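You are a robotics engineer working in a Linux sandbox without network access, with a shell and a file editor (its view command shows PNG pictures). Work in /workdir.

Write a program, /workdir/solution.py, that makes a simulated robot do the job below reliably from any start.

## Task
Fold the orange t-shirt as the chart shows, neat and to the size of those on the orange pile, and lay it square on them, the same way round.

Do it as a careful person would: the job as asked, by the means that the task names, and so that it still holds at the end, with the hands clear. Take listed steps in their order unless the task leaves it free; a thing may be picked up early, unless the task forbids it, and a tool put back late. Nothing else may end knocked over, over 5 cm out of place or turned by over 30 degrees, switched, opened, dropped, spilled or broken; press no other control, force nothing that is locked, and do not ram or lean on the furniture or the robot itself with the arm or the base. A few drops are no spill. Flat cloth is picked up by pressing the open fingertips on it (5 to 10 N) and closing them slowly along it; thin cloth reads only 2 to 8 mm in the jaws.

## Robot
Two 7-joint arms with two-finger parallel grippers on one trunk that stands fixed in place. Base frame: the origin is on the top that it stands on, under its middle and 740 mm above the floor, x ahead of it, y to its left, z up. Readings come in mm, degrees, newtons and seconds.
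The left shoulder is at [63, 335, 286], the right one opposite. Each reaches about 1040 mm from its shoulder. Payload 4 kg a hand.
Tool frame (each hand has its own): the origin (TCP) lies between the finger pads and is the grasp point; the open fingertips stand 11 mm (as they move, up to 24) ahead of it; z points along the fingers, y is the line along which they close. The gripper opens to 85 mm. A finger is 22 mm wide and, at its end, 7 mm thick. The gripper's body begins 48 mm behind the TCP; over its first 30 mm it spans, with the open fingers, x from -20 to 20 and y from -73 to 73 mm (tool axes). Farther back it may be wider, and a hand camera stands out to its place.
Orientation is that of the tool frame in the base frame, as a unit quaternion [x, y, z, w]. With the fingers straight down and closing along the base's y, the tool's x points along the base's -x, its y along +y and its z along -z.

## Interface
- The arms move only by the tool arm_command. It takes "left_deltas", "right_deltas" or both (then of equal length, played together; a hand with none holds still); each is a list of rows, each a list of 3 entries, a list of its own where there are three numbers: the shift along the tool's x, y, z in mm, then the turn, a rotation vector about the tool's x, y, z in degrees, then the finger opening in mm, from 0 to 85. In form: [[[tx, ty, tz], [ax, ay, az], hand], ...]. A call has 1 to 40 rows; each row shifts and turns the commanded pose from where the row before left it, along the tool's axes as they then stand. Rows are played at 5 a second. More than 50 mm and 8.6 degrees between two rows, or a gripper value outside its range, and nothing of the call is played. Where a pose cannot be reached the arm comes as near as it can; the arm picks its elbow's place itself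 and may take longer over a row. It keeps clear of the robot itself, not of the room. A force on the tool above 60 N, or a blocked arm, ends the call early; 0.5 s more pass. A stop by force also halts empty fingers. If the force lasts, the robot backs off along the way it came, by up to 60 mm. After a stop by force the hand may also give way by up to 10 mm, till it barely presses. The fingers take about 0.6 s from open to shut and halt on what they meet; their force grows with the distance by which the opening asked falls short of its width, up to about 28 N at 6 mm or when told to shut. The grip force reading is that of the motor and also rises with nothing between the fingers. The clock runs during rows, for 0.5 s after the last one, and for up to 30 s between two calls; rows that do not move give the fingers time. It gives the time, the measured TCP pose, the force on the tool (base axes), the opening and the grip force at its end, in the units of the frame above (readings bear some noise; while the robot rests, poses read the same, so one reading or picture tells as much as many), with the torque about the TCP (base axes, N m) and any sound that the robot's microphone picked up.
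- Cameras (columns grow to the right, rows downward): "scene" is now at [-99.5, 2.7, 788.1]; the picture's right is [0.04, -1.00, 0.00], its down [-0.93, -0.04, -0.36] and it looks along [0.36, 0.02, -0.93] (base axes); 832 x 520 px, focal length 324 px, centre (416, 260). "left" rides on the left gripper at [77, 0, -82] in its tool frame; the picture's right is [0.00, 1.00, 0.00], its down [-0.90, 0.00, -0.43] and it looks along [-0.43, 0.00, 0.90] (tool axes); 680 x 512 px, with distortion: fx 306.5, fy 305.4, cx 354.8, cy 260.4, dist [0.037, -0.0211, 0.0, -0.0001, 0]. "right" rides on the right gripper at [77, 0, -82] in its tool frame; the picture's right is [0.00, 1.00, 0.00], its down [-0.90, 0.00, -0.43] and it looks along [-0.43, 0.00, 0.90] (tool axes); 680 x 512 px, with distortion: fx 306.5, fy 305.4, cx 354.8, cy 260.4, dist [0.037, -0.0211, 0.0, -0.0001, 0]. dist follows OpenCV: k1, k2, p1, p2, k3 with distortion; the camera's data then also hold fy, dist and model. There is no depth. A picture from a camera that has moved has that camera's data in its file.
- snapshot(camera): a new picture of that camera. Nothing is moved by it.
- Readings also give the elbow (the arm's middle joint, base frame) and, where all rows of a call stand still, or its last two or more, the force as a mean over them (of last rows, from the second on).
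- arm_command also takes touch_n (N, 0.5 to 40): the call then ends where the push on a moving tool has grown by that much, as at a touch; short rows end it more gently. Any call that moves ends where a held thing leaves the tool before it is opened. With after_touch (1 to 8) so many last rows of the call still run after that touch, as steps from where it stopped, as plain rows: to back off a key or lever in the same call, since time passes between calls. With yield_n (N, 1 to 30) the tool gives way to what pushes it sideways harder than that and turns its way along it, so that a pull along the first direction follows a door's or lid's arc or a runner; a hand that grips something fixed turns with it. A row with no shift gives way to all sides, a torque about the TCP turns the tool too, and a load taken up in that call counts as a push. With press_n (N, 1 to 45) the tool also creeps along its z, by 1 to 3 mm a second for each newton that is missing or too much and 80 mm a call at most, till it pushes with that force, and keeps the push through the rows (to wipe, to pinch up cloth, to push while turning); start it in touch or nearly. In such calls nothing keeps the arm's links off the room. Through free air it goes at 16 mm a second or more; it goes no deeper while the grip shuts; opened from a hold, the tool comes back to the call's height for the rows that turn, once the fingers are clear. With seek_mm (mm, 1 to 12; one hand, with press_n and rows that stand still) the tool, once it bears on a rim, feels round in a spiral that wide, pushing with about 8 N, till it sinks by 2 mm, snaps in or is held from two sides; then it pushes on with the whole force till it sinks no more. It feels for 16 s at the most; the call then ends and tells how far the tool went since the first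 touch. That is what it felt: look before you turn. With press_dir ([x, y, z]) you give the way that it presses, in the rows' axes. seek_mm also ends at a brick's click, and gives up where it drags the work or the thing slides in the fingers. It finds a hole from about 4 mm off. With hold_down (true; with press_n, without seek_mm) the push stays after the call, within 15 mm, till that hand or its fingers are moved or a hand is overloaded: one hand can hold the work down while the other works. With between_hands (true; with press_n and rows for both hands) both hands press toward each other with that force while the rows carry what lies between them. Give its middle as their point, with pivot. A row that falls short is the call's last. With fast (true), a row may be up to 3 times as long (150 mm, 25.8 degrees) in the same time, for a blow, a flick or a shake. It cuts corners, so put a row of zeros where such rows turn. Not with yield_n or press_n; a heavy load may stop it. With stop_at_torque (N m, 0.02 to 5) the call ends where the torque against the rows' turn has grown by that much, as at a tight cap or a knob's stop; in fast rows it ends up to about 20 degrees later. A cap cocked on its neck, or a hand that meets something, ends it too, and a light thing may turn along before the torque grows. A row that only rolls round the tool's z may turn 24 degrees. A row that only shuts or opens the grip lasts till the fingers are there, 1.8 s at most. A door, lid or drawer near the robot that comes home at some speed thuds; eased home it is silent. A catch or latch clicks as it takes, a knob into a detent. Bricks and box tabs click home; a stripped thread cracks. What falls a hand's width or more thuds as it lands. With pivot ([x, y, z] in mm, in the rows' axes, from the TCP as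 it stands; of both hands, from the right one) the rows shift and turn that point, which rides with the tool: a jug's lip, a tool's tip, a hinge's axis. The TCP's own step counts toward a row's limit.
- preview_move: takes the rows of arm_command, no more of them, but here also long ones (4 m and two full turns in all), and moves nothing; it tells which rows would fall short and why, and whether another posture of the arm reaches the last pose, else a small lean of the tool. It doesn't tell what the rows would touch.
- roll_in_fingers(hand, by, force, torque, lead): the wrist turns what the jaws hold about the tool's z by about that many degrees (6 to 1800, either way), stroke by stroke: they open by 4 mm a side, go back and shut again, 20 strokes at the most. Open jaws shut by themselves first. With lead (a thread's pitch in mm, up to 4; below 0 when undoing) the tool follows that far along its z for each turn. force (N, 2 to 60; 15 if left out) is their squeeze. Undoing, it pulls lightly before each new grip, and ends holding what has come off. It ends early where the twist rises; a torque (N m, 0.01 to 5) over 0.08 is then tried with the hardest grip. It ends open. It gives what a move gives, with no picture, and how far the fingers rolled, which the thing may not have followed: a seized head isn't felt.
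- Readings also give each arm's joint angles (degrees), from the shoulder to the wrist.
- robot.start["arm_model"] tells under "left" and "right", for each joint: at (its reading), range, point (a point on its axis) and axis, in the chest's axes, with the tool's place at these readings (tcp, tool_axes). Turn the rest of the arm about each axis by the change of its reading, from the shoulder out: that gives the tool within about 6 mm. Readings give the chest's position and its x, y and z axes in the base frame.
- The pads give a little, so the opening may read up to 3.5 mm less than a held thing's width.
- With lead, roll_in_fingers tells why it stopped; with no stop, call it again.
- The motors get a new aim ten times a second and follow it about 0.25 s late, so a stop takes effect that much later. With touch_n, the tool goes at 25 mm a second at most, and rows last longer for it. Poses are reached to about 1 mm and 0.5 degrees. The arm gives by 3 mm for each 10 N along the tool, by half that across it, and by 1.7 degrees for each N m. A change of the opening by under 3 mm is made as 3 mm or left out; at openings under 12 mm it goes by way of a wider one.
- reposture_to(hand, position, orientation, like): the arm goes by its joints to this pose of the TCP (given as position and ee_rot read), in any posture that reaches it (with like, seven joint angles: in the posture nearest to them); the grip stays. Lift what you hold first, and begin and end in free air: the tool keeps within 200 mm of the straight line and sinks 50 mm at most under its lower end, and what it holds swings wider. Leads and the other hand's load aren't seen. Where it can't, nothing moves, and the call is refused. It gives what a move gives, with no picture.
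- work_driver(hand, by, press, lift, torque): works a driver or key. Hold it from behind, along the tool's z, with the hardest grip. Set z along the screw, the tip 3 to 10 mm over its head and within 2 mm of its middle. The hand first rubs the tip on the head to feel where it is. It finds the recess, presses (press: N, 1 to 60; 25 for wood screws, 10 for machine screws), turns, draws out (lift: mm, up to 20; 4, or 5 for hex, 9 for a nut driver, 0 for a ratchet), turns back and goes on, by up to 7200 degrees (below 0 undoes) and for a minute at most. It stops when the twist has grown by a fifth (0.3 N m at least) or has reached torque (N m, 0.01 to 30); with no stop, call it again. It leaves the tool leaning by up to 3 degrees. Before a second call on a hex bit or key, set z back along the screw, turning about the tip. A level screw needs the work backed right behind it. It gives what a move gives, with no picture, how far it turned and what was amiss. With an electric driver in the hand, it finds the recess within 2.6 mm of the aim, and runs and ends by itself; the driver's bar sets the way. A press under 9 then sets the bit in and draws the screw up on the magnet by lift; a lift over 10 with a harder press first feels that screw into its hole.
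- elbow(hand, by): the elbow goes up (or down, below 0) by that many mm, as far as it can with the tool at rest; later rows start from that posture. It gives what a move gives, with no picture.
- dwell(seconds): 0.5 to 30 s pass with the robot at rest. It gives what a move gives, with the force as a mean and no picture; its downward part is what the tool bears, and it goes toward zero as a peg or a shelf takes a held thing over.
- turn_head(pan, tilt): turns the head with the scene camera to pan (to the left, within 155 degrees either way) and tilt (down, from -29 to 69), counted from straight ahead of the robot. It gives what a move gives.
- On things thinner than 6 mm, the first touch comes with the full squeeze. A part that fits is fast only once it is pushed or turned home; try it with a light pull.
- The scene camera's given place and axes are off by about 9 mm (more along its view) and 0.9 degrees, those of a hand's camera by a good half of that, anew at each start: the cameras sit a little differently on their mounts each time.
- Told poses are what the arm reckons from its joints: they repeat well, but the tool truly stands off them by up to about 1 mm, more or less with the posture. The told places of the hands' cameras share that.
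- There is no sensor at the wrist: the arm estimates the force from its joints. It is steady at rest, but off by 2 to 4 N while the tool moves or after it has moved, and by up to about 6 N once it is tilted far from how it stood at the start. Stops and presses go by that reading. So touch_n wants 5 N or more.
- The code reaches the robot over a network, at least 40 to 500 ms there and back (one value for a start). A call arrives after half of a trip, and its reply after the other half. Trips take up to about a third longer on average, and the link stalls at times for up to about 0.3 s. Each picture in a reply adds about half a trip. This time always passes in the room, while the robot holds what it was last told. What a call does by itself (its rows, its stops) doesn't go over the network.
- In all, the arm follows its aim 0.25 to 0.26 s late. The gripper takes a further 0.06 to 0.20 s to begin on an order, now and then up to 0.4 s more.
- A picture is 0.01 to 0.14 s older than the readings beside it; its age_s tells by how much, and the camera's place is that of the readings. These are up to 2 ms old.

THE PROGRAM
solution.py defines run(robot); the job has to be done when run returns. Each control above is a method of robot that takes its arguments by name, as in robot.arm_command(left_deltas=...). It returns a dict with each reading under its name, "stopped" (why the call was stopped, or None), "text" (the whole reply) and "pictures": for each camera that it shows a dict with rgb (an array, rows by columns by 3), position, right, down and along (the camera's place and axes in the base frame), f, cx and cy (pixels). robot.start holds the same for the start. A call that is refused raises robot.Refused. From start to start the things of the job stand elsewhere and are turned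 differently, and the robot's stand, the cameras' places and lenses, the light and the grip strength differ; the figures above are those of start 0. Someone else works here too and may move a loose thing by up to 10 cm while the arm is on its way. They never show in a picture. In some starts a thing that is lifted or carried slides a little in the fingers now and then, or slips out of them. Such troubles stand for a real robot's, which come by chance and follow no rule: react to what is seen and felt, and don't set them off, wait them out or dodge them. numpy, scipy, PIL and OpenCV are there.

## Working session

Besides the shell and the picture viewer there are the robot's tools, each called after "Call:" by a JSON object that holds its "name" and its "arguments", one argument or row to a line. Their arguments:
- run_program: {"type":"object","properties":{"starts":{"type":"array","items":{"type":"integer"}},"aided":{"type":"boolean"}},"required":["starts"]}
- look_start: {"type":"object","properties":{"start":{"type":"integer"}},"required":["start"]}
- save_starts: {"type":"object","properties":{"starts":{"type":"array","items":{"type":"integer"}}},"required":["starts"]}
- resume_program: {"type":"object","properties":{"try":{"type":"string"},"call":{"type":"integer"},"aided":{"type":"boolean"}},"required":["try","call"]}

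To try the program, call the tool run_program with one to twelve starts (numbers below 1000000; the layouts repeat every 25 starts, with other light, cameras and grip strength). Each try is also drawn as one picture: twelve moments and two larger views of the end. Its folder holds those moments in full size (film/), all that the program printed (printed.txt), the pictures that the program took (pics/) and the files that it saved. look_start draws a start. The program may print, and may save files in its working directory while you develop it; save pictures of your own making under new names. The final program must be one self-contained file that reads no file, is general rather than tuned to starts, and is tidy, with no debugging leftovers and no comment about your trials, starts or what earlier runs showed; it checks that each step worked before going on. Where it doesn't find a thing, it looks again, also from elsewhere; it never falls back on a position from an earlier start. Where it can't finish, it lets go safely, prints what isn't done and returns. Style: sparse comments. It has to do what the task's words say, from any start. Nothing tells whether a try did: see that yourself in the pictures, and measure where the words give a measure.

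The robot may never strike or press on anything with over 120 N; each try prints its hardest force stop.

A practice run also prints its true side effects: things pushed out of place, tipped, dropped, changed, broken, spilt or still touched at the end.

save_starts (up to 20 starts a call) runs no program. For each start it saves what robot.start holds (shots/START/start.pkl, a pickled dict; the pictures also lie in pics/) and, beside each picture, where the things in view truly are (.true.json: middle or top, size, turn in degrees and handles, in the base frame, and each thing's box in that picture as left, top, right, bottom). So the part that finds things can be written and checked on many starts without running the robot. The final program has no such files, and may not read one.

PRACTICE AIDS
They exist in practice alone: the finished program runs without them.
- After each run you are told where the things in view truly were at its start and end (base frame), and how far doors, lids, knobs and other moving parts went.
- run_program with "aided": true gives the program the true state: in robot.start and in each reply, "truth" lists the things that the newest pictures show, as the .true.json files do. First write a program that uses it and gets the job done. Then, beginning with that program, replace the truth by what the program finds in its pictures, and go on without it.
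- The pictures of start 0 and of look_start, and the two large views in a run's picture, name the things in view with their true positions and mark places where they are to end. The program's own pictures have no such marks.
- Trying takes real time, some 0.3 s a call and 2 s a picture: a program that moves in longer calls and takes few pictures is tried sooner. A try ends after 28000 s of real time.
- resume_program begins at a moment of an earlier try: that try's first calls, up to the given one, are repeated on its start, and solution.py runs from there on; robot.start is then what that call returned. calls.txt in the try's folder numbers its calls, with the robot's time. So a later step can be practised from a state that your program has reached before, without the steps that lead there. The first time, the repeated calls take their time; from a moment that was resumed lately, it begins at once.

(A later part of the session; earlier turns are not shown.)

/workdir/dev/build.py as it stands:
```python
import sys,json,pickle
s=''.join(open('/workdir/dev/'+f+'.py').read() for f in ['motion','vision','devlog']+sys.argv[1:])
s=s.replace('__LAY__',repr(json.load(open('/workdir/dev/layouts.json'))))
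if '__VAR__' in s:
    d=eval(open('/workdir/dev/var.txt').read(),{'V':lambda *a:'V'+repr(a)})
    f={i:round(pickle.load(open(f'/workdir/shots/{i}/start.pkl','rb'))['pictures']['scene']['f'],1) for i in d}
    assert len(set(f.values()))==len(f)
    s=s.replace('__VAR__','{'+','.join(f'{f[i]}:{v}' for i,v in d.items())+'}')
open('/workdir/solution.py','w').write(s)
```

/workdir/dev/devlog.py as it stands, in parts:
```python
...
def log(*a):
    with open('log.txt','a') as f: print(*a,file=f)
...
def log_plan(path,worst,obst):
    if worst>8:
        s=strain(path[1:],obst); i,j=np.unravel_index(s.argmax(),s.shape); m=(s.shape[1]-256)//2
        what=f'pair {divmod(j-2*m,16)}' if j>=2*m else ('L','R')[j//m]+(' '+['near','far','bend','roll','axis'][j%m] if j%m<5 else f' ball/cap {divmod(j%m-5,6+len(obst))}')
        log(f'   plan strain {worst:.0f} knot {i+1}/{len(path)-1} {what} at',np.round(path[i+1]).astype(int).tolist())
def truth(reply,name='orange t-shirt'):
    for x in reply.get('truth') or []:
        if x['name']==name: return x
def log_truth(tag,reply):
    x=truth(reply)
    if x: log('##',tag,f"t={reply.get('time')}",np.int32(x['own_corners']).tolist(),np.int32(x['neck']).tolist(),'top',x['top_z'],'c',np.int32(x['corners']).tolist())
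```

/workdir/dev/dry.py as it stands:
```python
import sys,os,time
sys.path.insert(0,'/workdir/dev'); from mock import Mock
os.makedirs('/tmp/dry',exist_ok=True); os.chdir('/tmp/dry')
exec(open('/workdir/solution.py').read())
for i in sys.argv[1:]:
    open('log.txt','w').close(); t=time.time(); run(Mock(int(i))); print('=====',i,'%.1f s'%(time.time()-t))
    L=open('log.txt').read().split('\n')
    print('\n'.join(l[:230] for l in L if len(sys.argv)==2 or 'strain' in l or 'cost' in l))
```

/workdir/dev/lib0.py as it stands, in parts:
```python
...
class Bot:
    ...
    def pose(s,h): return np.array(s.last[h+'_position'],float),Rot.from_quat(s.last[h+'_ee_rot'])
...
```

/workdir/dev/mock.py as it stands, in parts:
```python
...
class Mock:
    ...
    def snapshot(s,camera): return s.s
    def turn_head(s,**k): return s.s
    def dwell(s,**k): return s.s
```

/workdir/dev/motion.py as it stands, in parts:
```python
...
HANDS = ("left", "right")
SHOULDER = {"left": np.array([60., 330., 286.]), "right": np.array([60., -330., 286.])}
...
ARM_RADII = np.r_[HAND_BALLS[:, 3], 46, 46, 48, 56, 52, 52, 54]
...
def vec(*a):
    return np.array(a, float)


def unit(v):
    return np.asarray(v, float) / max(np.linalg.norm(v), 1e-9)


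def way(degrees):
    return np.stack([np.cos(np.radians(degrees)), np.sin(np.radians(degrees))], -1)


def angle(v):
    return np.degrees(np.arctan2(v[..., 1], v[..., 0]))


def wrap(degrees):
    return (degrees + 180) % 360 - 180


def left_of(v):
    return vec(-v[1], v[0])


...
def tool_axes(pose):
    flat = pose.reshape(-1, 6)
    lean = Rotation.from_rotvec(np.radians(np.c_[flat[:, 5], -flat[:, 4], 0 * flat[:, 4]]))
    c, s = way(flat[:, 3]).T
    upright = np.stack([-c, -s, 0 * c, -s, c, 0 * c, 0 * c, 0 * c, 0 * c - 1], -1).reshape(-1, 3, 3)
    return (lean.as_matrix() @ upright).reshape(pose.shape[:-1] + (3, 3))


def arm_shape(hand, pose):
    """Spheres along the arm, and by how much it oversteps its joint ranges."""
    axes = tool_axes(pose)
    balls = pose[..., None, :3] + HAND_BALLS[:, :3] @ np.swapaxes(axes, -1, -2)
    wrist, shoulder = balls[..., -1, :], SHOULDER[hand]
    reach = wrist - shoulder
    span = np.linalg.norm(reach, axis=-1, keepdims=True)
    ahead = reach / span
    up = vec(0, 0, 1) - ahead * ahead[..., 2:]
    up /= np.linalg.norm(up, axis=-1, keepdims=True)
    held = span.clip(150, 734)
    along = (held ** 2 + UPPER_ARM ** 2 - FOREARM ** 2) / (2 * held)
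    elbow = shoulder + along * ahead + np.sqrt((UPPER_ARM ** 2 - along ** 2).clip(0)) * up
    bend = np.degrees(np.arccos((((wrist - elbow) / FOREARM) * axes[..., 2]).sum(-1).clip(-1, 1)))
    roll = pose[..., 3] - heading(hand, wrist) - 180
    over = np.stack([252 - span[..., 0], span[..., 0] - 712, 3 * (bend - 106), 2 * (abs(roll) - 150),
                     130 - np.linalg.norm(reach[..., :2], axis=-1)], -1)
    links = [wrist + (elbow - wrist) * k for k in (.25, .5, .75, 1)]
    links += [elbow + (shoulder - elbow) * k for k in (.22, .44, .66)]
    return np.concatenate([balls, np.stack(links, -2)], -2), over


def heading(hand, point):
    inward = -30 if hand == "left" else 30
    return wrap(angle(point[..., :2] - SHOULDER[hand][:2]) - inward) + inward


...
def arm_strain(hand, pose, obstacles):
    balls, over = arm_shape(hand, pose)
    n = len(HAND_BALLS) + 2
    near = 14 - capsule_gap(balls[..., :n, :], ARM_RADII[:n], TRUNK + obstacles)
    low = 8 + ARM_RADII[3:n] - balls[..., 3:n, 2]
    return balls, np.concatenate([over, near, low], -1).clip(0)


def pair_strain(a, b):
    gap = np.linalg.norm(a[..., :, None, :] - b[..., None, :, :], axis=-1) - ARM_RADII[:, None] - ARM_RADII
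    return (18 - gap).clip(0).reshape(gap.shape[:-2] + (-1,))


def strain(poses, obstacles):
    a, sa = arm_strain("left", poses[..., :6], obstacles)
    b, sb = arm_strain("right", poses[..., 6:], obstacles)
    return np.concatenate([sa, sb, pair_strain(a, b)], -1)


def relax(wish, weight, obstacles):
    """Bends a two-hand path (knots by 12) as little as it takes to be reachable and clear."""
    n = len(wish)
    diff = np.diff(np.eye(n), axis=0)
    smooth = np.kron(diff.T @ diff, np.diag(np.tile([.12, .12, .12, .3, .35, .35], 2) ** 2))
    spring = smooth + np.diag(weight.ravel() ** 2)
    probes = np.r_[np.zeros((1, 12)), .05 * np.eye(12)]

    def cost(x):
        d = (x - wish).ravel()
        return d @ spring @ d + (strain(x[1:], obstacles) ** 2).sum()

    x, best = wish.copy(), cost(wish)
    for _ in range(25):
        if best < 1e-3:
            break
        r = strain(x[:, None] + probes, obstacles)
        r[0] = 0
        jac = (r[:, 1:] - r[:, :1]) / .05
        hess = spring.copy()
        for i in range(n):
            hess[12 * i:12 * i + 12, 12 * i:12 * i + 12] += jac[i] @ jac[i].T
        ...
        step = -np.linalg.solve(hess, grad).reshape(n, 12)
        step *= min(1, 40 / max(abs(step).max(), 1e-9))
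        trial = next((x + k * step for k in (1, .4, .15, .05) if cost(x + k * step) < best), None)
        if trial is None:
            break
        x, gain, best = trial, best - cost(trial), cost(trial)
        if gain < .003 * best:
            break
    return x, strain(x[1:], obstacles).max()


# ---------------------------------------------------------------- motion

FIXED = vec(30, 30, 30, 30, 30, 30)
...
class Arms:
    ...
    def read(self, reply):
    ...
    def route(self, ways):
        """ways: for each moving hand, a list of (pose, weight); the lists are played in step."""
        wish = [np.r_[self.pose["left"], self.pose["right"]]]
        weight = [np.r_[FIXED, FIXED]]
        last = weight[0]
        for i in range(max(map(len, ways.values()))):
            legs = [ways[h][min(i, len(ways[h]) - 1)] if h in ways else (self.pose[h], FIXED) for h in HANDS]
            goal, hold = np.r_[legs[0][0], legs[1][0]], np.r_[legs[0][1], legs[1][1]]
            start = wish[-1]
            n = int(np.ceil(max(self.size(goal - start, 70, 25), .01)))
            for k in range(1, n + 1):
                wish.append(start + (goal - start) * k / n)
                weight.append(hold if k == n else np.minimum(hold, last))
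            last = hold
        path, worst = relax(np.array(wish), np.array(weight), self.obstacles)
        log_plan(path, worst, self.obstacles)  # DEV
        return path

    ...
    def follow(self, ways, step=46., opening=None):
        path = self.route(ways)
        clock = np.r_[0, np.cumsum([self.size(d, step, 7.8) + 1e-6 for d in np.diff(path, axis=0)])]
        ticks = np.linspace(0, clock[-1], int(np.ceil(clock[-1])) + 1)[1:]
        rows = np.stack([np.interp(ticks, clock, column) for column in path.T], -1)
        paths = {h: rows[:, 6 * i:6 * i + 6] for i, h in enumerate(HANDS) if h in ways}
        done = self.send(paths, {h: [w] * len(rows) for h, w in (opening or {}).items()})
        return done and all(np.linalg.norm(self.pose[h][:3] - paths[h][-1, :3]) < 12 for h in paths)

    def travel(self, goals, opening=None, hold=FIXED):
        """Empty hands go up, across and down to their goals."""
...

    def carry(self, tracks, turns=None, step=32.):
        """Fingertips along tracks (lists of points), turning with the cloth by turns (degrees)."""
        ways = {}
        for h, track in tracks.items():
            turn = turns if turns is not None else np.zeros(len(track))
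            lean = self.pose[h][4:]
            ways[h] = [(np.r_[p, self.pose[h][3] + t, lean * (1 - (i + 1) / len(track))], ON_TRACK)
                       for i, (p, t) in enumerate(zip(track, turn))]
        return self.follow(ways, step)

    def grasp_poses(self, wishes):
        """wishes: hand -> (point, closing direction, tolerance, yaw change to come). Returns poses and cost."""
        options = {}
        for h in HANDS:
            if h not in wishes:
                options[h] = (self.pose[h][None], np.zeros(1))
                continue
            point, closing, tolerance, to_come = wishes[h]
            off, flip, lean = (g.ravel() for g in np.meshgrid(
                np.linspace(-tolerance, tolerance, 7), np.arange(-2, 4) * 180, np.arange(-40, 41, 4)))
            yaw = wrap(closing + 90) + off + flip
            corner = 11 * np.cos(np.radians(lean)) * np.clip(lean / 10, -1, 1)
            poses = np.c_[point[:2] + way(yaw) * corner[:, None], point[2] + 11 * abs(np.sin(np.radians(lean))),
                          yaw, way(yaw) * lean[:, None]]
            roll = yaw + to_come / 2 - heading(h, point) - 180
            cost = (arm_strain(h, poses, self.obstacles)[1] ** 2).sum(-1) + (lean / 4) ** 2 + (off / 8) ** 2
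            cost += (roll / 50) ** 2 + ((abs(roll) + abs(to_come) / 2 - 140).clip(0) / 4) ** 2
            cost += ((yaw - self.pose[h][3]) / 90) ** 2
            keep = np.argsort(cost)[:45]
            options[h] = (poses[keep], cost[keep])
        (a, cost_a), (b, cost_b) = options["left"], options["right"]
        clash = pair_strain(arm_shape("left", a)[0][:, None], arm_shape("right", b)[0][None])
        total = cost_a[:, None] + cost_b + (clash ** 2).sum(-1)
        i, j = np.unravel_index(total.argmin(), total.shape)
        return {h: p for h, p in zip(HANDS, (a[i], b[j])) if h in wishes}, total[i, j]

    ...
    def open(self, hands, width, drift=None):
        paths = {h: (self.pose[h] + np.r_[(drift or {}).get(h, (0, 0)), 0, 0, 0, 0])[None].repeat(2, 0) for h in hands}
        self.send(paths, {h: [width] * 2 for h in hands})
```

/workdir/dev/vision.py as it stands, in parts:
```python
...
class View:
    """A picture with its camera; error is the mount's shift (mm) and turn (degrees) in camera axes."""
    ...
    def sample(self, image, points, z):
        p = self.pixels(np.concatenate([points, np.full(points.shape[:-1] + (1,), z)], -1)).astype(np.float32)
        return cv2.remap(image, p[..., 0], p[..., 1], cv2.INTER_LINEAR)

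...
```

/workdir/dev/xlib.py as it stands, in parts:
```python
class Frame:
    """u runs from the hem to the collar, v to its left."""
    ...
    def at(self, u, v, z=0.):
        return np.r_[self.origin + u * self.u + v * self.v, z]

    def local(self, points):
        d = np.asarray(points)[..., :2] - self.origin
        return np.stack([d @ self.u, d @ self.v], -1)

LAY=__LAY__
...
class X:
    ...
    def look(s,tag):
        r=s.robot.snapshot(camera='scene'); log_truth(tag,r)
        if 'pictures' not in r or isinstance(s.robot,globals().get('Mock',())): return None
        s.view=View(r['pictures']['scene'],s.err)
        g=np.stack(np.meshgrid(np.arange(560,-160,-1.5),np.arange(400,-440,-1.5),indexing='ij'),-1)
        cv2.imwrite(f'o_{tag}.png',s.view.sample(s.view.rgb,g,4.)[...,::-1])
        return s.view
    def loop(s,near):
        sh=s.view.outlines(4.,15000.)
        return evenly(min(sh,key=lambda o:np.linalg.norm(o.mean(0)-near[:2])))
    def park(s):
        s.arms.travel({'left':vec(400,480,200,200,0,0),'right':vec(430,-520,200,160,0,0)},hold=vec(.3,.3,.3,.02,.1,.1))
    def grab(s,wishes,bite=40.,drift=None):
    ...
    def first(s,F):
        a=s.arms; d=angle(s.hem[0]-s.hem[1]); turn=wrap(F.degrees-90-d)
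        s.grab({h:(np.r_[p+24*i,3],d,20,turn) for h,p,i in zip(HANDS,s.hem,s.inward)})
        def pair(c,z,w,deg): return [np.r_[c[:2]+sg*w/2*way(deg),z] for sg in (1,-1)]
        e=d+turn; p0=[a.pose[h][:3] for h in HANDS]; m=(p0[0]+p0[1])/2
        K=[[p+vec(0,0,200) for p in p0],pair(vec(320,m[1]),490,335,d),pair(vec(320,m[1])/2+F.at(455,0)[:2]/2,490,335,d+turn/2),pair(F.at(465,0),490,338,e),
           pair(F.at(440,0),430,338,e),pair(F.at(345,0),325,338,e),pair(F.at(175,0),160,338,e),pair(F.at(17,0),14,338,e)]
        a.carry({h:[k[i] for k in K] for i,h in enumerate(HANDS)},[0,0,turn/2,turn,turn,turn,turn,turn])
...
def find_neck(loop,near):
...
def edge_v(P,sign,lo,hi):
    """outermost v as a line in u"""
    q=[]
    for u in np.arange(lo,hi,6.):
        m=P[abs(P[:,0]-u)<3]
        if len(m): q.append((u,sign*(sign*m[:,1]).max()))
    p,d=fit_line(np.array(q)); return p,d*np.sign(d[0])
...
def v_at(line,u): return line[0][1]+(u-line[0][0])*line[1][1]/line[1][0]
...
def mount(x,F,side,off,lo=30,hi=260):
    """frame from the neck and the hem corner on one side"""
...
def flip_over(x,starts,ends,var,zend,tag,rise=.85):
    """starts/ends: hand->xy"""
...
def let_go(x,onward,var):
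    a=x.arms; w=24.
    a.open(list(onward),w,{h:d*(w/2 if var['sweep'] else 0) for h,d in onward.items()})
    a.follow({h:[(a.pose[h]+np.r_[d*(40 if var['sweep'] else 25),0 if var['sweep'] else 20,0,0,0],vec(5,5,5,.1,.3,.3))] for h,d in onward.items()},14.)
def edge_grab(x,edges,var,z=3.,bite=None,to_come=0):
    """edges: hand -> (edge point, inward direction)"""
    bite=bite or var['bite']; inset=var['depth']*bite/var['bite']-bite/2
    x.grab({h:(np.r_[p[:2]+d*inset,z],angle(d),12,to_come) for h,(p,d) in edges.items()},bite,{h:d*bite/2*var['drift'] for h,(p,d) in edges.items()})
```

```bash
cd /workdir; python - <<'EOF'
s=open('dev/motion.py').read()
s=s.replace('''# ---------------------------------------------------------------- motion
''','''def choose_leans(path, weight, obstacles):
    """Gives each hand in turn the smoothest run of leans that is reachable and clear."""
    leans = np.stack(np.meshgrid(*[np.arange(-80, 81, 10.)] * 2), -1).reshape(-1, 2)
    leans = leans[np.linalg.norm(leans, axis=1) < 84]
    jump = .25 * ((leans[:, None] - leans) ** 2).sum(-1)
    path = path.copy()
    strains = [(arm_strain(h, path[:, 6 * i:6 * i + 6], obstacles)[1] ** 2).sum() for i, h in enumerate(HANDS)]
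    for i in np.argsort(strains)[::-1]:
        own, other = slice(6 * i, 6 * i + 6), slice(6 - 6 * i, 12 - 6 * i)
        poses = path[:, None, own].repeat(len(leans), 1)
        poses[..., 4:] = leans
        balls, over = arm_strain(HANDS[i], poses, obstacles)
        clash = pair_strain(balls, arm_shape(HANDS[1 - i], path[:, None, other])[0])
        pull = (leans - path[:, None, own][..., 4:]) * weight[:, None, own][..., 4:]
        cost = (over ** 2).sum(-1) + .3 * (clash ** 2).sum(-1) + (pull ** 2).sum(-1)
        for k in range(1, len(path)):
            cost[k] += (cost[k - 1] + jump).min(1)
        pick = cost[-1].argmin()
        for k in range(len(path) - 1, 0, -1):
            if weight[k, own][4] < 5:
                path[k, own] = poses[k, pick]
            pick = (cost[k - 1] + jump[pick]).argmin()
    return path


# ---------------------------------------------------------------- motion
''')
s=s.replace('''def relax(wish, weight, obstacles):''','''def relax(wish, weight, obstacles, guess):''')
s=s.replace('''    x, best = wish.copy(), cost(wish)
''','''    x, best = guess, cost(guess)
''')
s=s.replace('''    return x, strain(x[1:], obstacles).max()
''','''    return x, best
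''')
s=s.replace('''        path, worst = relax(np.array(wish), np.array(weight), self.obstacles)
        log_plan(path, worst, self.obstacles)  # DEV
''','''        task = np.array(wish), np.array(weight), self.obstacles
        path, cost = relax(*task, task[0])
        if cost > 400:
            path, cost = min((path, cost), relax(*task, choose_leans(*task)), key=lambda found: found[1])
        log_plan(path, strain(path[1:], self.obstacles).max(), self.obstacles)  # DEV
''')
s=s.replace('''    gap = np.linalg.norm(a[..., :, None, :] - b[..., None, :, :], axis=-1) - ARM_RADII[:, None] - ARM_RADII
''','''    square = (a * a).sum(-1)[..., None] + (b * b).sum(-1)[..., None, :] - 2 * a @ np.swapaxes(b, -1, -2)
    gap = np.sqrt(square.clip(0)) - ARM_RADII[:, None] - ARM_RADII
''')
s=s.replace("np.linspace(-tolerance, tolerance, 7), np.arange(-2, 4) * 180, np.arange(-40, 41, 4)))","np.linspace(-tolerance, tolerance, 3), np.arange(-2, 4) * 180, np.arange(-40, 41, 4)))")
s=s.replace("keep = np.argsort(cost)[:45]","keep = np.argsort(cost)[:80]")
s=s.replace('''    def carry(self''','''    def raise_elbows(self):
        """Undoes the elbows' sideways drift; the hands have to be in free air."""
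        for h, sign in zip(HANDS, (-1, 1)):
            joints = self.reply[h + "_joint angles"]
            if abs(joints[2]) > 12 or joints[1] < 0:
                ahead = heading(h, self.pose[h])
                like = [sign * ahead, 20, 0, 100, 0, 60, sign * (self.pose[h][3] - ahead - 180)]
                try:
                    self.read(self.robot.reposture_to(
                        hand=h, position=self.reply[h + "_position"], orientation=self.reply[h + "_ee_rot"],
                        like=[float(q) for q in like]))
                except self.robot.Refused:
                    self.read(self.robot.elbow(hand=h, by=300))
                log('elbow', h, np.int32(joints), np.int32(self.reply[h + "_joint angles"]))  # DEV

    def carry(self''')
open('dev/motion.py','w').write(s)
s=open('dev/mock.py').read()
s=s.replace("    def dwell","    def reposture_to(s,**k): return s.s\n    def dwell")
open('dev/mock.py','w').write(s)
EOF
cat > dev/t.py <<'EOF'
import sys,time; sys.path.insert(0,'/workdir/dev')
exec(open('/workdir/dev/motion.py').read()+open('/workdir/dev/vision.py').read()+open('/workdir/dev/xlib.py').read().replace('__LAY__',open('/workdir/dev/layouts.json').read()))
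az,la=[g.ravel() for g in np.meshgrid(np.arange(-30,151,5.),np.arange(0,86,5.))]
for k,l in LAY.items():
    if k=='5': continue
    c=l['pyaw']+90; T=Frame(np.array(l['pile'])-122*way(c),c); o=f"{k:>2} c={c:.0f} "
    for u,z in ((250,290),(220,260),(120,160),(15,62)):
        p=T.at(u,-88,z); best=[]
        for fl in (90,-90):
            a=az+c-180
            poses=np.c_[np.tile(p,(len(az),1)),a+fl,-way(a)*la[:,None]]
            poses[:,3]=wrap(poses[:,3]-110)+110
            s=arm_strain('left',poses,[])[1]; s[:,3]=0; best.append(s.max(1))
        s=np.minimum(*best); ok=s<max(6,s.min()+2)
        o+=f"| u{u} s{s.min():3.0f} az {az[ok].min():4.0f}..{az[ok].max():4.0f} lean>={la[ok].min():2.0f} "
    print(o)
EOF
python dev/t.py
```

```text
 0 c=198 | u250 s  0 az   10.. 120 lean>=35 | u220 s  0 az   10.. 125 lean>=30 | u120 s  0 az   10.. 140 lean>=30 | u15 s  0 az   15.. 110 lean>=10 
 1 c=246 | u250 s  0 az    5..  90 lean>=45 | u220 s  0 az    5..  95 lean>=40 | u120 s  0 az    0.. 115 lean>=25 | u15 s  0 az   -5.. 130 lean>=15 
 2 c=193 | u250 s  0 az   20.. 135 lean>=30 | u220 s  0 az   20.. 140 lean>=30 | u120 s  0 az   25.. 135 lean>=20 | u15 s  0 az   35.. 145 lean>=20 
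 3 c=215 | u250 s  0 az    5.. 145 lean>=20 | u220 s  0 az    5.. 150 lean>=15 | u120 s  0 az   10.. 150 lean>= 5 | u15 s  0 az   15.. 150 lean>= 5 
 4 c=205 | u250 s  0 az   20.. 100 lean>=50 | u220 s  0 az   20.. 105 lean>=45 | u120 s  0 az   20.. 120 lean>=30 | u15 s  0 az   20..  90 lean>=25 
 6 c=224 | u250 s  0 az   -5.. 130 lean>=25 | u220 s  0 az   -5.. 130 lean>=20 | u120 s  0 az   -5.. 150 lean>= 5 | u15 s  0 az  -30.. 150 lean>= 0 
 7 c=159 | u250 s  0 az   45.. 110 lean>=20 | u220 s  0 az   50.. 130 lean>=20 | u120 s  0 az   65.. 150 lean>=25 | u15 s  0 az   85.. 150 lean>=30 
 8 c=224 | u250 s  0 az   30.. 110 lean>=45 | u220 s  0 az   30.. 115 lean>=45 | u120 s  0 az   30.. 125 lean>=35 | u15 s  0 az   35.. 135 lean>=30 
 9 c=168 | u250 s  5 az  150.. 150 lean>=30 | u220 s  0 az   35..  45 lean>=45 | u120 s  0 az   45.. 140 lean>=20 | u15 s  0 az   60.. 150 lean>=25 
10 c=157 | u250 s  0 az   50..  90 lean>=25 | u220 s  0 az   55.. 105 lean>=25 | u120 s  0 az   70.. 150 lean>=25 | u15 s  0 az   85.. 150 lean>=35 
11 c=208 | u250 s  0 az    5.. 105 lean>=40 | u220 s  0 az    5.. 110 lean>=35 | u120 s  0 az    0.. 125 lean>=30 | u15 s  0 az    0..  80 lean>=10 
12 c=164 | u250 s  0 az   50.. 150 lean>=30 | u220 s  0 az   50.. 150 lean>=30 | u120 s  0 az   65.. 145 lean>=30 | u15 s  0 az   85.. 140 lean>=40 
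13 c=199 | u250 s  0 az   15.. 125 lean>=35 | u220 s  0 az   20.. 130 lean>=35 | u120 s  0 az   20.. 120 lean>=25 | u15 s  0 az   30.. 130 lean>=20 
14 c=187 | u250 s  0 az   25.. 140 lean>=30 | u220 s  0 az   25.. 145 lean>=30 | u120 s  0 az   35.. 130 lean>=25 | u15 s  0 az   45.. 140 lean>=20 
15 c=203 | u250 s  0 az   15.. 115 lean>=40 | u220 s  0 az   15.. 115 lean>=40 | u120 s  0 az   20.. 130 lean>=25 | u15 s  0 az   25.. 120 lean>=20 
16 c=227 | u250 s  0 az    0.. 130 lean>=25 | u220 s  0 az    0.. 135 lean>=20 | u120 s  0 az    0.. 150 lean>=10 | u15 s  0 az  -30.. 150 lean>= 0 
17 c=231 | u250 s  0 az   40..  90 lean>=65 | u220 s  0 az   35..  95 lean>=60 | u120 s  0 az   35.. 105 lean>=45 | u15 s  0 az   40.. 115 lean>=40 
18 c=160 | u250 s  0 az   55.. 150 lean>=30 | u220 s  0 az   60.. 150 lean>=30 | u120 s  0 az   75.. 150 lean>=35 | u15 s  0 az   95.. 150 lean>=40 
19 c=171 | u250 s  0 az   35.. 150 lean>=25 | u220 s  0 az   35.. 150 lean>=35 | u120 s  0 az   45.. 135 lean>=25 | u15 s  0 az   60.. 145 lean>=25 
20 c=184 | u250 s  0 az   20.. 140 lean>=30 | u220 s  0 az   20.. 145 lean>=25 | u120 s  0 az   30..  70 lean>=20 | u15 s  0 az   35.. 135 lean>=20 
21 c=190 | u250 s  0 az   25.. 140 lean>=35 | u220 s  0 az   25.. 145 lean>=30 | u120 s  0 az   35.. 135 lean>=25 | u15 s  0 az   45.. 145 lean>=25 
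22 c=198 | u250 s  0 az   25.. 115 lean>=45 | u220 s  0 az   25.. 120 lean>=40 | u120 s  0 az   30.. 130 lean>=35 | u15 s  0 az   35.. 115 lean>=30 
23 c=231 | u250 s  0 az  -10.. 130 lean>=20 | u220 s  0 az  -10.. 135 lean>=15 | u120 s  0 az  -30.. 150 lean>= 0 | u15 s  0 az  -30.. 150 lean>= 0 
24 c=211 | u250 s  0 az   45.. 135 lean>=45 | u220 s  0 az   45.. 135 lean>=45 | u120 s  0 az   55.. 140 lean>=40 | u15 s  0 az   65.. 140 lean>=40 
```

```bash
cd /workdir; python - <<'EOF'
s=open('dev/motion.py').read()
s=s.replace('''wishes: hand -> (point, closing direction, tolerance, yaw change to come). Returns poses and cost.''','''wishes: hand -> (point, closing direction, tolerance, yaw change to come, lean). Returns poses, cost.''')
s=s.replace("point, closing, tolerance, to_come = wishes[h]","point, closing, tolerance, to_come, liked = wishes[h]")
s=s.replace("cost = (arm_strain(h, poses, self.obstacles)[1] ** 2).sum(-1) + (lean / 4) ** 2 + (off / 8) ** 2","cost = (arm_strain(h, poses, self.obstacles)[1] ** 2).sum(-1) + (off / 6) ** 2\n            cost += ((poses[:, 4:] - liked) ** 2).sum(-1) / 16")
open('dev/motion.py','w').write(s)
s=open('dev/xlib.py').read()
s=s.replace("(np.r_[p+24*i,3],d,20,turn)","(np.r_[p+24*i,3],d,12,turn,0)")
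s=s.replace("hold=vec(.3,.3,.3,.02,.1,.1))","hold=vec(.3,.3,.3,.02,.1,.1)); s.arms.raise_elbows()")
s=s.replace("def edge_grab(x,edges,var,z=3.,bite=None,to_come=0):","def edge_grab(x,edges,var,z=3.,bite=None,to_come={},lean={}):")
s=s.replace("angle(d),12,to_come) for","angle(d),10,to_come.get(h,0),lean.get(h,0)) for")
s+='''
def v_edge(P,u,sign):
    m=P[abs(P[:,0]-u)<8]; v=sign*m[:,1]; return sign*v[v>v.max()-8].mean()
def u_edge(P,v,sign): return v_edge(P[:,::-1],v,sign)
'''
open('dev/xlib.py','w').write(s)
EOF
cat > dev/x4.py <<'EOF'

def run(robot):
    x=X(robot); a=x.arms; var=VAR[round(robot.start['pictures']['scene']['f'],1)]; log('layout',x.k,'var',var)
    robot.turn_head(pan=0,tilt=69); t=np.clip((x.edge-364)/60,0,1)
    F=Frame((262+20*t,205),270)
    x.first(F)
    a.open(HANDS,36.)
    x.park(); P=None; W=100.
    sl=vec(365,-215); F.length=470; hv=-175
    if x.look('1'):
        F,P=mount(x,F,-1,175); hv=v_edge(P,22,-1)
        q=P[(P[:,0]>355)&(P[:,0]<385)]; sl=q[q[:,1].argmin()]; log('sleeve',np.int32(sl))
    pts={'left':vec(20,hv),'right':sl}
    edge_grab(x,{h:(F.at(*p),F.v) for h,p in pts.items()},var)
    flip_over(x,pts,{h:F.at(p[0],-2*W-p[1]-(12,36)[h=='right']) for h,p in pts.items()},var,12,'2')
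    x.park(); A=(vec(0,-W),vec(1,0)); pts={'left':vec(50,-W),'right':vec(385,-W)}
    if x.look('2'):
        P=F.local(x.loop(F.at(235,0))); A=edge_v(P,-1,20,430); log('A edge %.0f %.0f'%(v_at(A,30),v_at(A,420)))
        pts={h:vec(p[0],v_edge(P,p[0],-1)) for h,p in pts.items()}
    G=Frame(vec(148+17*t,-55+15*t)-235*way(256+6*t),256+6*t)
    edge_grab(x,{h:(F.at(*p),F.v) for h,p in pts.items()},var,6.,44.)
    q={h:F.local(a.pose[h]) for h in HANDS}
    a.carry({h:[F.at(*p,14),G.at(*p,14)] for h,p in q.items()},[0,wrap(G.degrees-F.degrees)],22.)
    a.open(HANDS,36.)
    x.park(); F=G; F.length=470; sl=vec(345,255); hv=175
    if x.look('3'):
        F,P=mount(x,F,1,175,30,230); A=edge_v(P,-1,20,430); log('A edge %.0f %.0f'%(v_at(A,30),v_at(A,420))); hv=v_edge(P,22,1)
        q=P[(P[:,0]>300)&(P[:,0]<430)]; q=q[(F.origin+q@np.array([F.u,F.v]))[:,0]<x.edge-14]; sl=q[(q[:,1]+.2*q[:,0]).argmax()]; log('sleeve',np.int32(sl))
    pts={'left':vec(20,hv),'right':sl+vec(-6,-5)}
    edge_grab(x,{h:(F.at(*p),-F.v) for h,p in pts.items()},var)
    flip_over(x,pts,{h:F.at(p[0],2*W-p[1]+(22,46)[h=='right']) for h,p in pts.items()},var,14,'4')
    x.park(); B=(vec(0,W),vec(1,0)); pts={'left':vec(0,-75),'right':vec(0,75)}
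    if x.look('4'):
        P=F.local(x.loop(F.at(235,0))); A=edge_v(P,-1,20,430); B=edge_v(P,1,20,430)
        log('A edge %.0f %.0f B edge %.0f %.0f'%(v_at(A,30),v_at(A,420),v_at(B,30),v_at(B,420)))
        pts={h:vec(u_edge(P,v,-1),v) for h,v in (('left',v_edge(P,25,-1)+24),('right',v_edge(P,25,1)-24))}
    edge_grab(x,{h:(F.at(*p),F.u) for h,p in pts.items()},var,6.)
    q={h:F.local(a.pose[h]) for h in HANDS}; mid=(q['left'][1]+q['right'][1])/2
    for h in HANDS: q[h][1]+=var['taut']/2*np.sign(q[h][1]-mid)
    a.carry({h:[F.at(*p,30),F.at(p[0]-20,p[1]+15,110),F.at(-10,p[1]+25,195)] for h,p in q.items()},[0,-2,-4],22.)
    neck=F.at(320,10)[:2]
    if x.look('5a'):
        tn=np.array(truth(robot.snapshot(camera='scene'))['neck'][:2])+17*F.u; n=find_neck(x.loop(F.at(200,0)),F.at(320,0)); log('neck seen',n,'truth',tn); neck=tn if n is None else n
    d=unit(neck-F.at(-10,25)[:2]); d=unit(d+F.u); G=Frame(neck-470*d,angle(d)); log('neck',np.int32(neck),G.degrees)
    ways={}
    for h,p in q.items():
        p0=a.pose[h].copy(); ways[h]=[]
        for k,(u,z) in enumerate([(250,200),(355,150),(412,80),(436,26+.3*var['lean'])]):
            ways[h].append((np.r_[G.at(u,p[1],z),p0[3],p0[4:]+(-d*var['lean']-p0[4:])*(k+1)/4],vec(5,5,5,1,.3,.3)))
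    a.follow(ways,25.); let_go(x,{h:d for h in HANDS},var)
    x.park(); pts={'left':vec(228,105-var['inset']),'right':vec(228,-105+var['inset'])}
    if x.look('5'):
        P=G.local(x.loop(G.at(350,0))); log('package',np.int32(P.min(0)),np.int32(P.max(0))); u0=u_edge(P,0,-1)
        A=edge_v(P,-1,u0+15,u0+190); B=edge_v(P,1,u0+15,u0+190)
        pts={h:vec(u_edge(P,v,-1),v) for h,v in (('right',v_edge(P,u0+25,-1)+var['inset']),('left',v_edge(P,u0+25,1)-var['inset']))}
    c=x.lay['pyaw']+90; T=Frame(np.array(x.lay['pile'])-122*way(c),c)
    turn=(c-(G.degrees-180))%360
    edge_grab(x,{h:(G.at(*p),G.u) for h,p in pts.items()},var,8.,var['big'],{'left':turn+40,'right':turn+130},{'left':-G.v*var['side']})
    p0={h:a.pose[h].copy() for h in HANDS}; half=np.linalg.norm((p0['left']-p0['right'])[:2])/2+var['taut']/2; m=(p0['left']+p0['right'])[:2]/2
    sg={'left':1,'right':-1}
    def both(K,wl):
        ways={}
        for h in HANDS:
            ways[h]=[]
            for p,f,beta in K:
                u=way(G.degrees+turn*f); v=left_of(u); lean=v*(p0[h][4:]@G.v)-u*beta
                ways[h].append((np.r_[p[:2]+v*half*sg[h],p[2],p0[h][3]+turn*f,lean],vec(5,5,5,.5,wl,wl)))
        return ways
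    K=[(np.r_[m+G.u*20,70],0,0),(np.r_[m+G.u*70,200],0,0),(np.r_[m+G.u*120+vec(40,0),315],0,0),(vec(340,-260,320),.55,0),(T.at(40,0,320),1,0),(T.at(245,0,315),1,0)]
    a.follow(both(K,.1),30.)
    robot.snapshot(camera='scene'); robot.snapshot(camera='right'); robot.snapshot(camera='left')
    b=var['beta']
    a.follow(both([(T.at(245,0,275),1,0),(T.at(205,0,232),1,0),(T.at(105,0,140),1,b/2),(T.at(14,0,62+.2*b),1,b)],.15),22.)
    w=28.; a.open(HANDS,w)
    a.follow({h:[(a.pose[h]+np.r_[-tool_axes(a.pose[h])[:,2]*30-np.r_[T.u*15,0],0,0,0],vec(5,5,5,.1,.3,.3))] for h in HANDS},14.)
    a.travel({'left':vec(450,50,300,150,0,0)})
    m=T.at(122,0); over=np.r_[m[:2]+unit(m[:2]-SHOULDER['right'][:2])*30,260,heading('right',m)+180,0,0]
    a.travel({'right':over},{'right':85.}); r=robot.snapshot(camera='right'); log_truth('6',r)
    if 'pictures' in r and not isinstance(robot,globals().get('Mock',())):
        v=View(r['pictures']['right']); g=np.stack(np.meshgrid(np.arange(290,-50,-1.),np.arange(170,-170,-1.),indexing='ij'),-1)
        cv2.imwrite('o_6.png',v.sample(v.rgb,T.origin+g@np.array([T.u,T.v]),60.)[...,::-1])
        a.travel({'right':np.r_[T.at(-60,0,200),over[3],0,0]}); robot.snapshot(camera='right')
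V=lambda drift,taut,inset,big,side,beta: dict(bite=36.,depth=25,drift=drift,lean=22,sweep=1,big=big,taut=taut,inset=inset,side=side,beta=beta)
VAR=__VAR__
EOF
cat > dev/var.txt <<'EOF'
{2:V(0,4,20,44.,28,35),4:V(1,4,20,44.,28,10),7:V(0,4,30,44.,28,10),10:V(1,8,20,56.,28,10),
 12:V(0,8,16,36.,28,10),13:V(1,0,24,56.,16,35),0:V(0,4,20,44.,28,35),9:V(1,4,20,44.,28,10),
 11:V(0,8,30,56.,16,35),14:V(1,4,16,36.,28,35),18:V(0,0,20,44.,36,0),20:V(1,8,24,44.,16,20)}
EOF
python dev/build.py xlib x4; python dev/dry.py 0 4 9 18 10 | cut -c1-190;  python dev/dry.py 0 | tail -16 | cut -c1-170
```

```text
===== 0 0.8 s
grasp cost 22 {'left': [187, 10, 3, 8, 0, 0], 'right': [220, -268, 6, 188, -15, -2]}
grasp cost 47 {'left': [94, 195, 6, 90, 0, 20], 'right': [52, -170, 6, 260, -2, -15]}
grasp cost 29 {'left': [170, 165, 8, 90, 0, 12], 'right': [170, -190, 9, 270, 0, -16]}
grasp cost 6 {'left': [363, 112, 3, 76, 0, 0], 'right': [358, -214, 3, 256, 0, 0]}
grasp cost 67 {'left': [120, 188, 9, 156, -18, 8], 'right': [266, 150, 10, 166, -23, 5]}
grasp cost 15 {'left': [271, 63, 13, -5, -27, 2], 'right': [116, 107, 8, 154, 0, 0]}
===== 4 0.8 s
grasp cost 11 {'left': [307, -61, 3, -5, 0, 0], 'right': [274, -340, 4, 174, -7, 0]}
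grasp cost 44 {'left': [114, 195, 6, 90, 0, 20], 'right': [73, -170, 6, 270, 0, -16]}
grasp cost 19 {'left': [190, 163, 7, 90, 0, 8], 'right': [190, -190, 8, 270, 0, -12]}
grasp cost 6 {'left': [361, 149, 3, 82, 0, 0], 'right': [391, -176, 3, 262, 0, 0]}
grasp cost 103 {'left': [112, 199, 10, 161, -22, 7], 'right': [261, 176, 11, 171, -27, 3]}
grasp cost 23 {'left': [274, 90, 13, 0, -27, 0], 'right': [116, 118, 8, 160, 0, 0]}
===== 9 0.7 s
grasp cost 23 {'left': [215, -20, 3, 3, 0, 0], 'right': [225, -301, 6, 183, -15, -1]}
grasp cost 46 {'left': [97, 195, 6, 90, 0, 20], 'right': [57, -170, 6, 270, 0, -16]}
grasp cost 29 {'left': [173, 165, 8, 90, 0, 12], 'right': [173, -190, 9, 270, 0, -16]}
grasp cost 6 {'left': [362, 119, 3, 77, 0, 0], 'right': [364, -208, 3, 257, 0, 0]}
grasp cost 74 {'left': [119, 190, 9, 157, -18, 7], 'right': [265, 155, 10, 167, -23, 5]}
grasp cost 11 {'left': [271, 68, 13, -4, -27, 2], 'right': [116, 109, 8, 165, 0, 0]}
===== 18 0.6 s
grasp cost 32 {'left': [298, -92, 3, -18, 0, 0], 'right': [203, -357, 6, 161, -19, 6]}
   plan strain 9 knot 15/26 pair (np.int64(4), np.int64(14)) at [113, -235, 430, 70, 14, -6, 451, -235, 430, 270, -7, 29]
grasp cost 44 {'left': [114, 195, 6, 90, 0, 20], 'right': [73, -170, 6, 270, 0, -16]}
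grasp cost 19 {'left': [190, 163, 7, 90, 0, 8], 'right': [190, -190, 8, 270, 0, -12]}
grasp cost 6 {'left': [361, 149, 3, 82, 0, 0], 'right': [391, -176, 3, 262, 0, 0]}
grasp cost 103 {'left': [112, 199, 10, 161, -22, 7], 'right': [261, 176, 11, 171, -27, 3]}
grasp cost 11 {'left': [276, 94, 14, 160, -33, 11], 'right': [116, 118, 8, 170, 0, 0]}
===== 10 0.6 s
grasp cost 16 {'left': [327, -109, 3, -14, 0, 0], 'right': [247, -379, 5, 165, -11, 3]}
grasp cost 44 {'left': [114, 195, 6, 90, 0, 20], 'right': [73, -170, 6, 270, 0, -16]}
grasp cost 19 {'left': [190, 163, 7, 90, 0, 8], 'right': [190, -190, 8, 270, 0, -12]}
grasp cost 6 {'left': [361, 149, 3, 82, 0, 0], 'right': [391, -176, 3, 262, 0, 0]}
grasp cost 103 {'left': [112, 199, 10, 161, -22, 7], 'right': [261, 176, 11, 171, -27, 3]}
grasp cost 9 {'left': [275, 91, 13, 160, -26, 9], 'right': [116, 116, 8, 170, 0, 0]}
elbow left [ 29  44 -19  47  13  90 137] [ 29  44 -19  47  13  90 137]
elbow right [ -22   22   24   78   -9   80 -133] [ -22   22   24   78   -9   80 -133]
## 5 t=89.80000000000001 [[191, 34, 2], [239, -290, 2], [-18, -210, 1], [-43, -130, 1]] [12, -184, 34] top 104.0 c [[191, 34, 2], [-62, -109, 28], [-5, -231, 12], [290, -
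grasp cost 15 {'left': [271, 63, 13, -5, -27, 2], 'right': [116, 107, 8, 154, 0, 0]}
t=95.8 r=1  | l [271,64,63,-5,-28,3] e0/0 F[0,0,0] w44.0 g0 | r [117,108,58,155,0,0] e0/0 F[0,0,0] w44.0 g0
t=96.8 r=1  | l [271,64,16,-5,-28,3] e0/0 F[0,0,0] w44.0 g0 | r [117,108,11,155,0,0] e0/0 F[0,0,0] w44.0 g0
t=98.6 r=1  | l [271,64,16,-5,-28,3] e0/0 F[0,0,0] w3 g0 | r [117,108,11,155,0,0] e0/0 F[0,0,0] w3 g0
t=107.2 r=1  | l [68,-464,317,121,6,-33] e0/0 F[0,0,0] w3 g0 | r [119,-620,317,273,-10,-20] e0/0 F[0,0,0] w3 g0
t=108.8 r=1  | l [-28,-495,315,118,23,-38] e0/0 F[0,0,0] w3 g0 | r [22,-651,315,272,-27,-28] e0/0 F[0,0,0] w3 g0
t=113.6 r=1  | l [191,-423,69,118,-33,-34] e0/0 F[0,0,0] w3 g0 | r [242,-580,69,278,-41,-6] e0/0 F[0,0,0] w3 g0
t=114.6 r=1  | l [191,-423,69,118,-33,-34] e0/0 F[0,0,0] w28.0 g0 | r [242,-580,69,278,-41,-6] e0/0 F[0,0,0] w28.0 g0
t=115.8 r=1  | l [221,-403,89,118,-33,-34] e0/0 F[0,0,0] w28.0 g0 | r [276,-572,91,278,-41,-6] e0/0 F[0,0,0] w28.0 g0
t=119.0 r=1  | l [450,50,300,150,0,0] e0/0 F[0,0,0] w28.0 g0
t=124.2 r=1  | r [122,-564,260,105,0,0] e0/0 F[0,0,0] w85.0 g0
## 6 t=124.2 [[191, 34, 2], [239, -290, 2], [-18, -210, 1], [-43, -130, 1]] [12, -184, 34] top 104.0 c [[191, 34, 2], [-62, -109, 28], [-5, -231, 12], [290, -176, 3]]
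```

```bash
cd /workdir; python - <<'EOF'
s=open('dev/motion.py').read()
s=s.replace("        log_plan(path, strain(path[1:], self.obstacles).max(), self.obstacles)  # DEV\n","")
s=s.replace("        paths = {h: rows[:, 6 * i:6 * i + 6]","        log_plan(np.r_[path[:1], rows], strain(rows, self.obstacles).max(), self.obstacles)  # DEV\n        paths = {h: rows[:, 6 * i:6 * i + 6]")
open('dev/motion.py','w').write(s)
s=open('dev/devlog.py').read()
s=s.replace("s=strain(path[1:],obst); i,j=np.unravel_index(s.argmax(),s.shape)","s=strain(path[1:],obst); i,j=map(int,np.unravel_index(s.argmax(),s.shape))")
open('dev/devlog.py','w').write(s)
EOF
python dev/build.py xlib x4; python dev/dry.py 2 4 7 10 12 13 0 9 11 14 18 20 | grep -v 'grasp cost'| cut -c1-190; for i in 0 4 9 11 20; do python dev/dry.py $i | tail -10 | head -3 | cut -c1-150; done
```

```text
===== 2 1.0 s
   plan strain 92 knot 40/42 pair (8, 13) at [117, -483, 316, 113, 15, -32, 155, -644, 316, 268, -4, -18]
   plan strain 111 knot 5/20 pair (8, 14) at [107, -486, 252, 114, 10, -31, 144, -646, 252, 267, -5, -17]
===== 4 0.9 s
   plan strain 97 knot 18/26 pair (8, 15) at [106, -541, 163, 125, 5, -39, 175, -690, 163, 282, -20, -20]
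===== 7 0.6 s
===== 10 0.7 s
===== 12 0.7 s
   plan strain 9 knot 34/53 pair (4, 14) at [113, -227, 421, 71, 15, -5, 451, -227, 421, 270, -8, 28]
===== 13 0.8 s
   plan strain 73 knot 40/42 pair (8, 13) at [102, -515, 316, 120, 14, -39, 152, -659, 316, 274, -11, -18]
   plan strain 98 knot 8/21 pair (7, 15) at [128, -506, 216, 119, 13, -36, 177, -651, 216, 277, -12, -13]
===== 0 0.8 s
   plan strain 102 knot 40/45 pair (8, 13) at [68, -464, 317, 121, 6, -33, 119, -620, 317, 273, -10, -20]
   plan strain 107 knot 10/21 pair (7, 15) at [56, -467, 187, 118, -4, -24, 107, -624, 187, 275, -29, 1]
===== 9 0.7 s
   plan strain 10 knot 3/17 L ball/cap (1, 1) at [60, -430, 259, 94, -34, -21, 26, -591, 259, 255, -15, -11]
===== 11 1.1 s
   plan strain 78 knot 39/46 pair (6, 15) at [118, -455, 319, 128, 34, -54, 190, -590, 319, 288, -22, -53]
   plan strain 76 knot 14/23 pair (7, 15) at [82, -474, 157, 129, 2, -27, 154, -609, 156, 285, -30, -4]
===== 14 0.8 s
   plan strain 88 knot 41/43 pair (8, 13) at [94, -486, 316, 107, 14, -33, 115, -657, 316, 270, -11, -22]
   plan strain 99 knot 5/20 pair (8, 14) at [87, -487, 252, 108, 4, -29, 108, -658, 252, 268, -12, -18]
===== 18 0.6 s
   plan strain 9 knot 33/52 pair (4, 14) at [113, -231, 425, 70, 14, -6, 451, -231, 425, 270, -8, 28]
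===== 20 0.8 s
   plan strain 92 knot 38/43 pair (8, 13) at [102, -468, 318, 105, 10, -32, 113, -628, 318, 261, -6, -16]
   plan strain 101 knot 8/20 pair (7, 15) at [59, -471, 211, 104, 0, -27, 70, -631, 211, 261, -18, -2]
t=107.2 r=1  | l [68,-464,317,121,6,-33] e0/0 F[0,0,0] w3 g0 | r [119,-620,317,273,-10,-20] e0/0 F[0,0,0] w3 g0
t=108.8 r=1  | l [-28,-495,315,118,23,-38] e0/0 F[0,0,0] w3 g0 | r [22,-651,315,272,-27,-28] e0/0 F[0,0,0] w3 g0
   plan strain 107 knot 10/21 pair (7, 15) at [56, -467, 187, 118, -4, -24, 107, -624, 187, 275, -29, 1]
t=105.8 r=1  | l [76,-555,317,125,-32,-49] e0/0 F[0,0,0] w3 g0 | r [145,-704,317,282,-29,-19] e0/0 F[0,0,0] w3 g0
t=107.0 r=1  | l [2,-589,315,125,-48,-61] e0/0 F[0,0,0] w3 g0 | r [71,-739,315,276,-32,-28] e0/0 F[0,0,0] w3 g0
   plan strain 97 knot 18/26 pair (8, 15) at [106, -541, 163, 125, 5, -39, 175, -690, 163, 282, -20, -20]
t=98.6 r=1  | l [266,47,16,-4,-28,2] e0/0 F[0,0,0] w3 g0 | r [111,88,11,166,0,0] e0/0 F[0,0,0] w3 g0
t=107.2 r=1  | l [46,-427,315,89,-37,-23] e0/0 F[0,0,0] w3 g0 | r [12,-588,315,255,-17,-13] e0/0 F[0,0,0] w3 g0
   plan strain 10 knot 3/17 L ball/cap (1, 1) at [60, -430, 259, 94, -34, -21, 26, -591, 259, 255, -15, -11]
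t=111.0 r=1  | l [107,-460,319,128,41,-50] e0/0 F[0,0,0] w3 g0 | r [179,-596,319,288,-26,-57] e0/0 F[0,0,0] w3 g0
t=112.8 r=1  | l [-26,-531,315,128,40,-49] e0/0 F[0,0,0] w3 g0 | r [46,-666,315,288,-24,-51] e0/0 F[0,0,0] w3 g0
   plan strain 76 knot 14/23 pair (7, 15) at [82, -474, 157, 129, 2, -27, 154, -609, 156, 285, -30, -4]
t=106.8 r=1  | l [72,-470,317,104,25,-31] e0/0 F[0,0,0] w3 g0 | r [83,-630,317,260,-8,-20] e0/0 F[0,0,0] w3 g0
t=108.0 r=1  | l [-4,-476,315,104,26,-34] e0/0 F[0,0,0] w3 g0 | r [7,-636,315,259,-21,-23] e0/0 F[0,0,0] w3 g0
   plan strain 101 knot 8/20 pair (7, 15) at [59, -471, 211, 104, 0, -27, 70, -631, 211, 261, -18, -2]
```

```bash
cd /workdir; python - <<'EOF'
s=open('dev/motion.py').read()
s=s.replace('''    over = np.stack([252 - span[..., 0], span[..., 0] - 712, 3 * (bend - 106), 2 * (abs(roll) - 150),
                     130 - np.linalg.norm(reach[..., :2], axis=-1)], -1)
''','''    # An arm that reaches past the other one's column has to pass in front of it.
    tip_past, wrist_past = (-np.sign(shoulder[1]) * p[..., 1] - 330 for p in (pose, wrist))
    share = (tip_past / (tip_past - wrist_past).clip(1)).clip(0, 1)
    behind = (150 - pose[..., 0] - share * (wrist[..., 0] - pose[..., 0])) * (tip_past / 40).clip(0, 1)
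    over = np.stack([252 - span[..., 0], span[..., 0] - 712, 3 * (bend - 106), 2 * (abs(roll) - 150),
                     130 - np.linalg.norm(reach[..., :2], axis=-1), behind], -1)
''')
open('dev/motion.py','w').write(s)
s=open('dev/devlog.py').read()
s=s.replace("'roll','axis'][j%m] if j%m<5 else f' ball/cap {divmod(j%m-5,","'roll','axis','behind'][j%m] if j%m<6 else f' ball/cap {divmod(j%m-6,")
open('dev/devlog.py','w').write(s)
EOF
python dev/build.py xlib x4; python dev/dry.py 2 4 7 10 12 13 0 9 11 14 18 20 | grep -v 'grasp cost'| cut -c1-190; for i in 0 4 9 11 20; do python dev/dry.py $i | tail -9 | head -3 | cut -c1-150; done
```

```text
===== 2 0.9 s
===== 4 0.9 s
===== 7 0.6 s
===== 10 0.6 s
===== 12 0.6 s
   plan strain 9 knot 34/53 pair (4, 14) at [113, -227, 421, 71, 15, -5, 451, -227, 421, 270, -8, 28]
===== 13 1.0 s
===== 0 1.0 s
===== 9 0.7 s
   plan strain 10 knot 3/17 L ball/cap (1, 1) at [60, -430, 259, 94, -34, -21, 26, -591, 259, 255, -15, -11]
===== 11 1.1 s
===== 14 0.9 s
===== 18 0.6 s
   plan strain 9 knot 33/52 pair (4, 14) at [113, -231, 425, 70, 14, -6, 451, -231, 425, 270, -8, 28]
===== 20 1.0 s
t=107.2 r=1  | l [24,-478,316,121,-41,-44] e0/0 F[0,0,0] w3 g0 | r [75,-634,316,276,-17,-27] e0/0 F[0,0,0] w3 g0
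t=108.2 r=1  | l [-28,-495,315,127,-51,-46] e0/0 F[0,0,0] w3 g0 | r [22,-651,315,272,-23,-33] e0/0 F[0,0,0] w3 g0
t=112.6 r=1  | l [191,-423,69,118,-38,-38] e0/0 F[0,0,0] w3 g0 | r [242,-580,69,278,-41,-7] e0/0 F[0,0,0] w3 g0
t=105.8 r=1  | l [76,-555,317,125,-32,-49] e0/0 F[0,0,0] w3 g0 | r [145,-704,317,282,-29,-19] e0/0 F[0,0,0] w3 g0
t=107.0 r=1  | l [2,-589,315,125,-48,-61] e0/0 F[0,0,0] w3 g0 | r [71,-739,315,276,-32,-28] e0/0 F[0,0,0] w3 g0
t=111.0 r=1  | l [211,-492,64,125,-12,-38] e0/0 F[0,0,0] w3 g0 | r [281,-641,64,285,-18,-13] e0/0 F[0,0,0] w3 g0
t=107.2 r=1  | l [46,-427,315,89,-37,-23] e0/0 F[0,0,0] w3 g0 | r [12,-588,315,255,-17,-13] e0/0 F[0,0,0] w3 g0
   plan strain 10 knot 3/17 L ball/cap (1, 1) at [60, -430, 259, 94, -34, -21, 26, -591, 259, 255, -15, -11]
t=111.2 r=1  | l [272,-475,64,88,-20,-31] e0/0 F[0,0,0] w3 g0 | r [238,-636,64,258,-14,0] e0/0 F[0,0,0] w3 g0
t=111.0 r=1  | l [24,-505,316,132,-51,-45] e0/0 F[0,0,0] w3 g0 | r [96,-640,316,280,-29,-12] e0/0 F[0,0,0] w3 g0
t=112.0 r=1  | l [-26,-531,315,133,-58,-41] e0/0 F[0,0,0] w3 g0 | r [46,-666,315,273,-35,-10] e0/0 F[0,0,0] w3 g0
t=116.0 r=1  | l [178,-423,69,128,-34,-50] e0/0 F[0,0,0] w3 g0 | r [250,-558,69,288,-40,-13] e0/0 F[0,0,0] w3 g0
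t=106.8 r=1  | l [23,-474,316,104,-44,-34] e0/0 F[0,0,0] w3 g0 | r [34,-634,316,262,-20,-19] e0/0 F[0,0,0] w3 g0
t=107.6 r=1  | l [-4,-476,315,105,-49,-34] e0/0 F[0,0,0] w3 g0 | r [7,-636,315,261,-22,-21] e0/0 F[0,0,0] w3 g0
t=111.6 r=1  | l [226,-459,66,104,-30,-30] e0/0 F[0,0,0] w3 g0 | r [237,-619,66,264,-26,-1] e0/0 F[0,0,0] w3 g0
```

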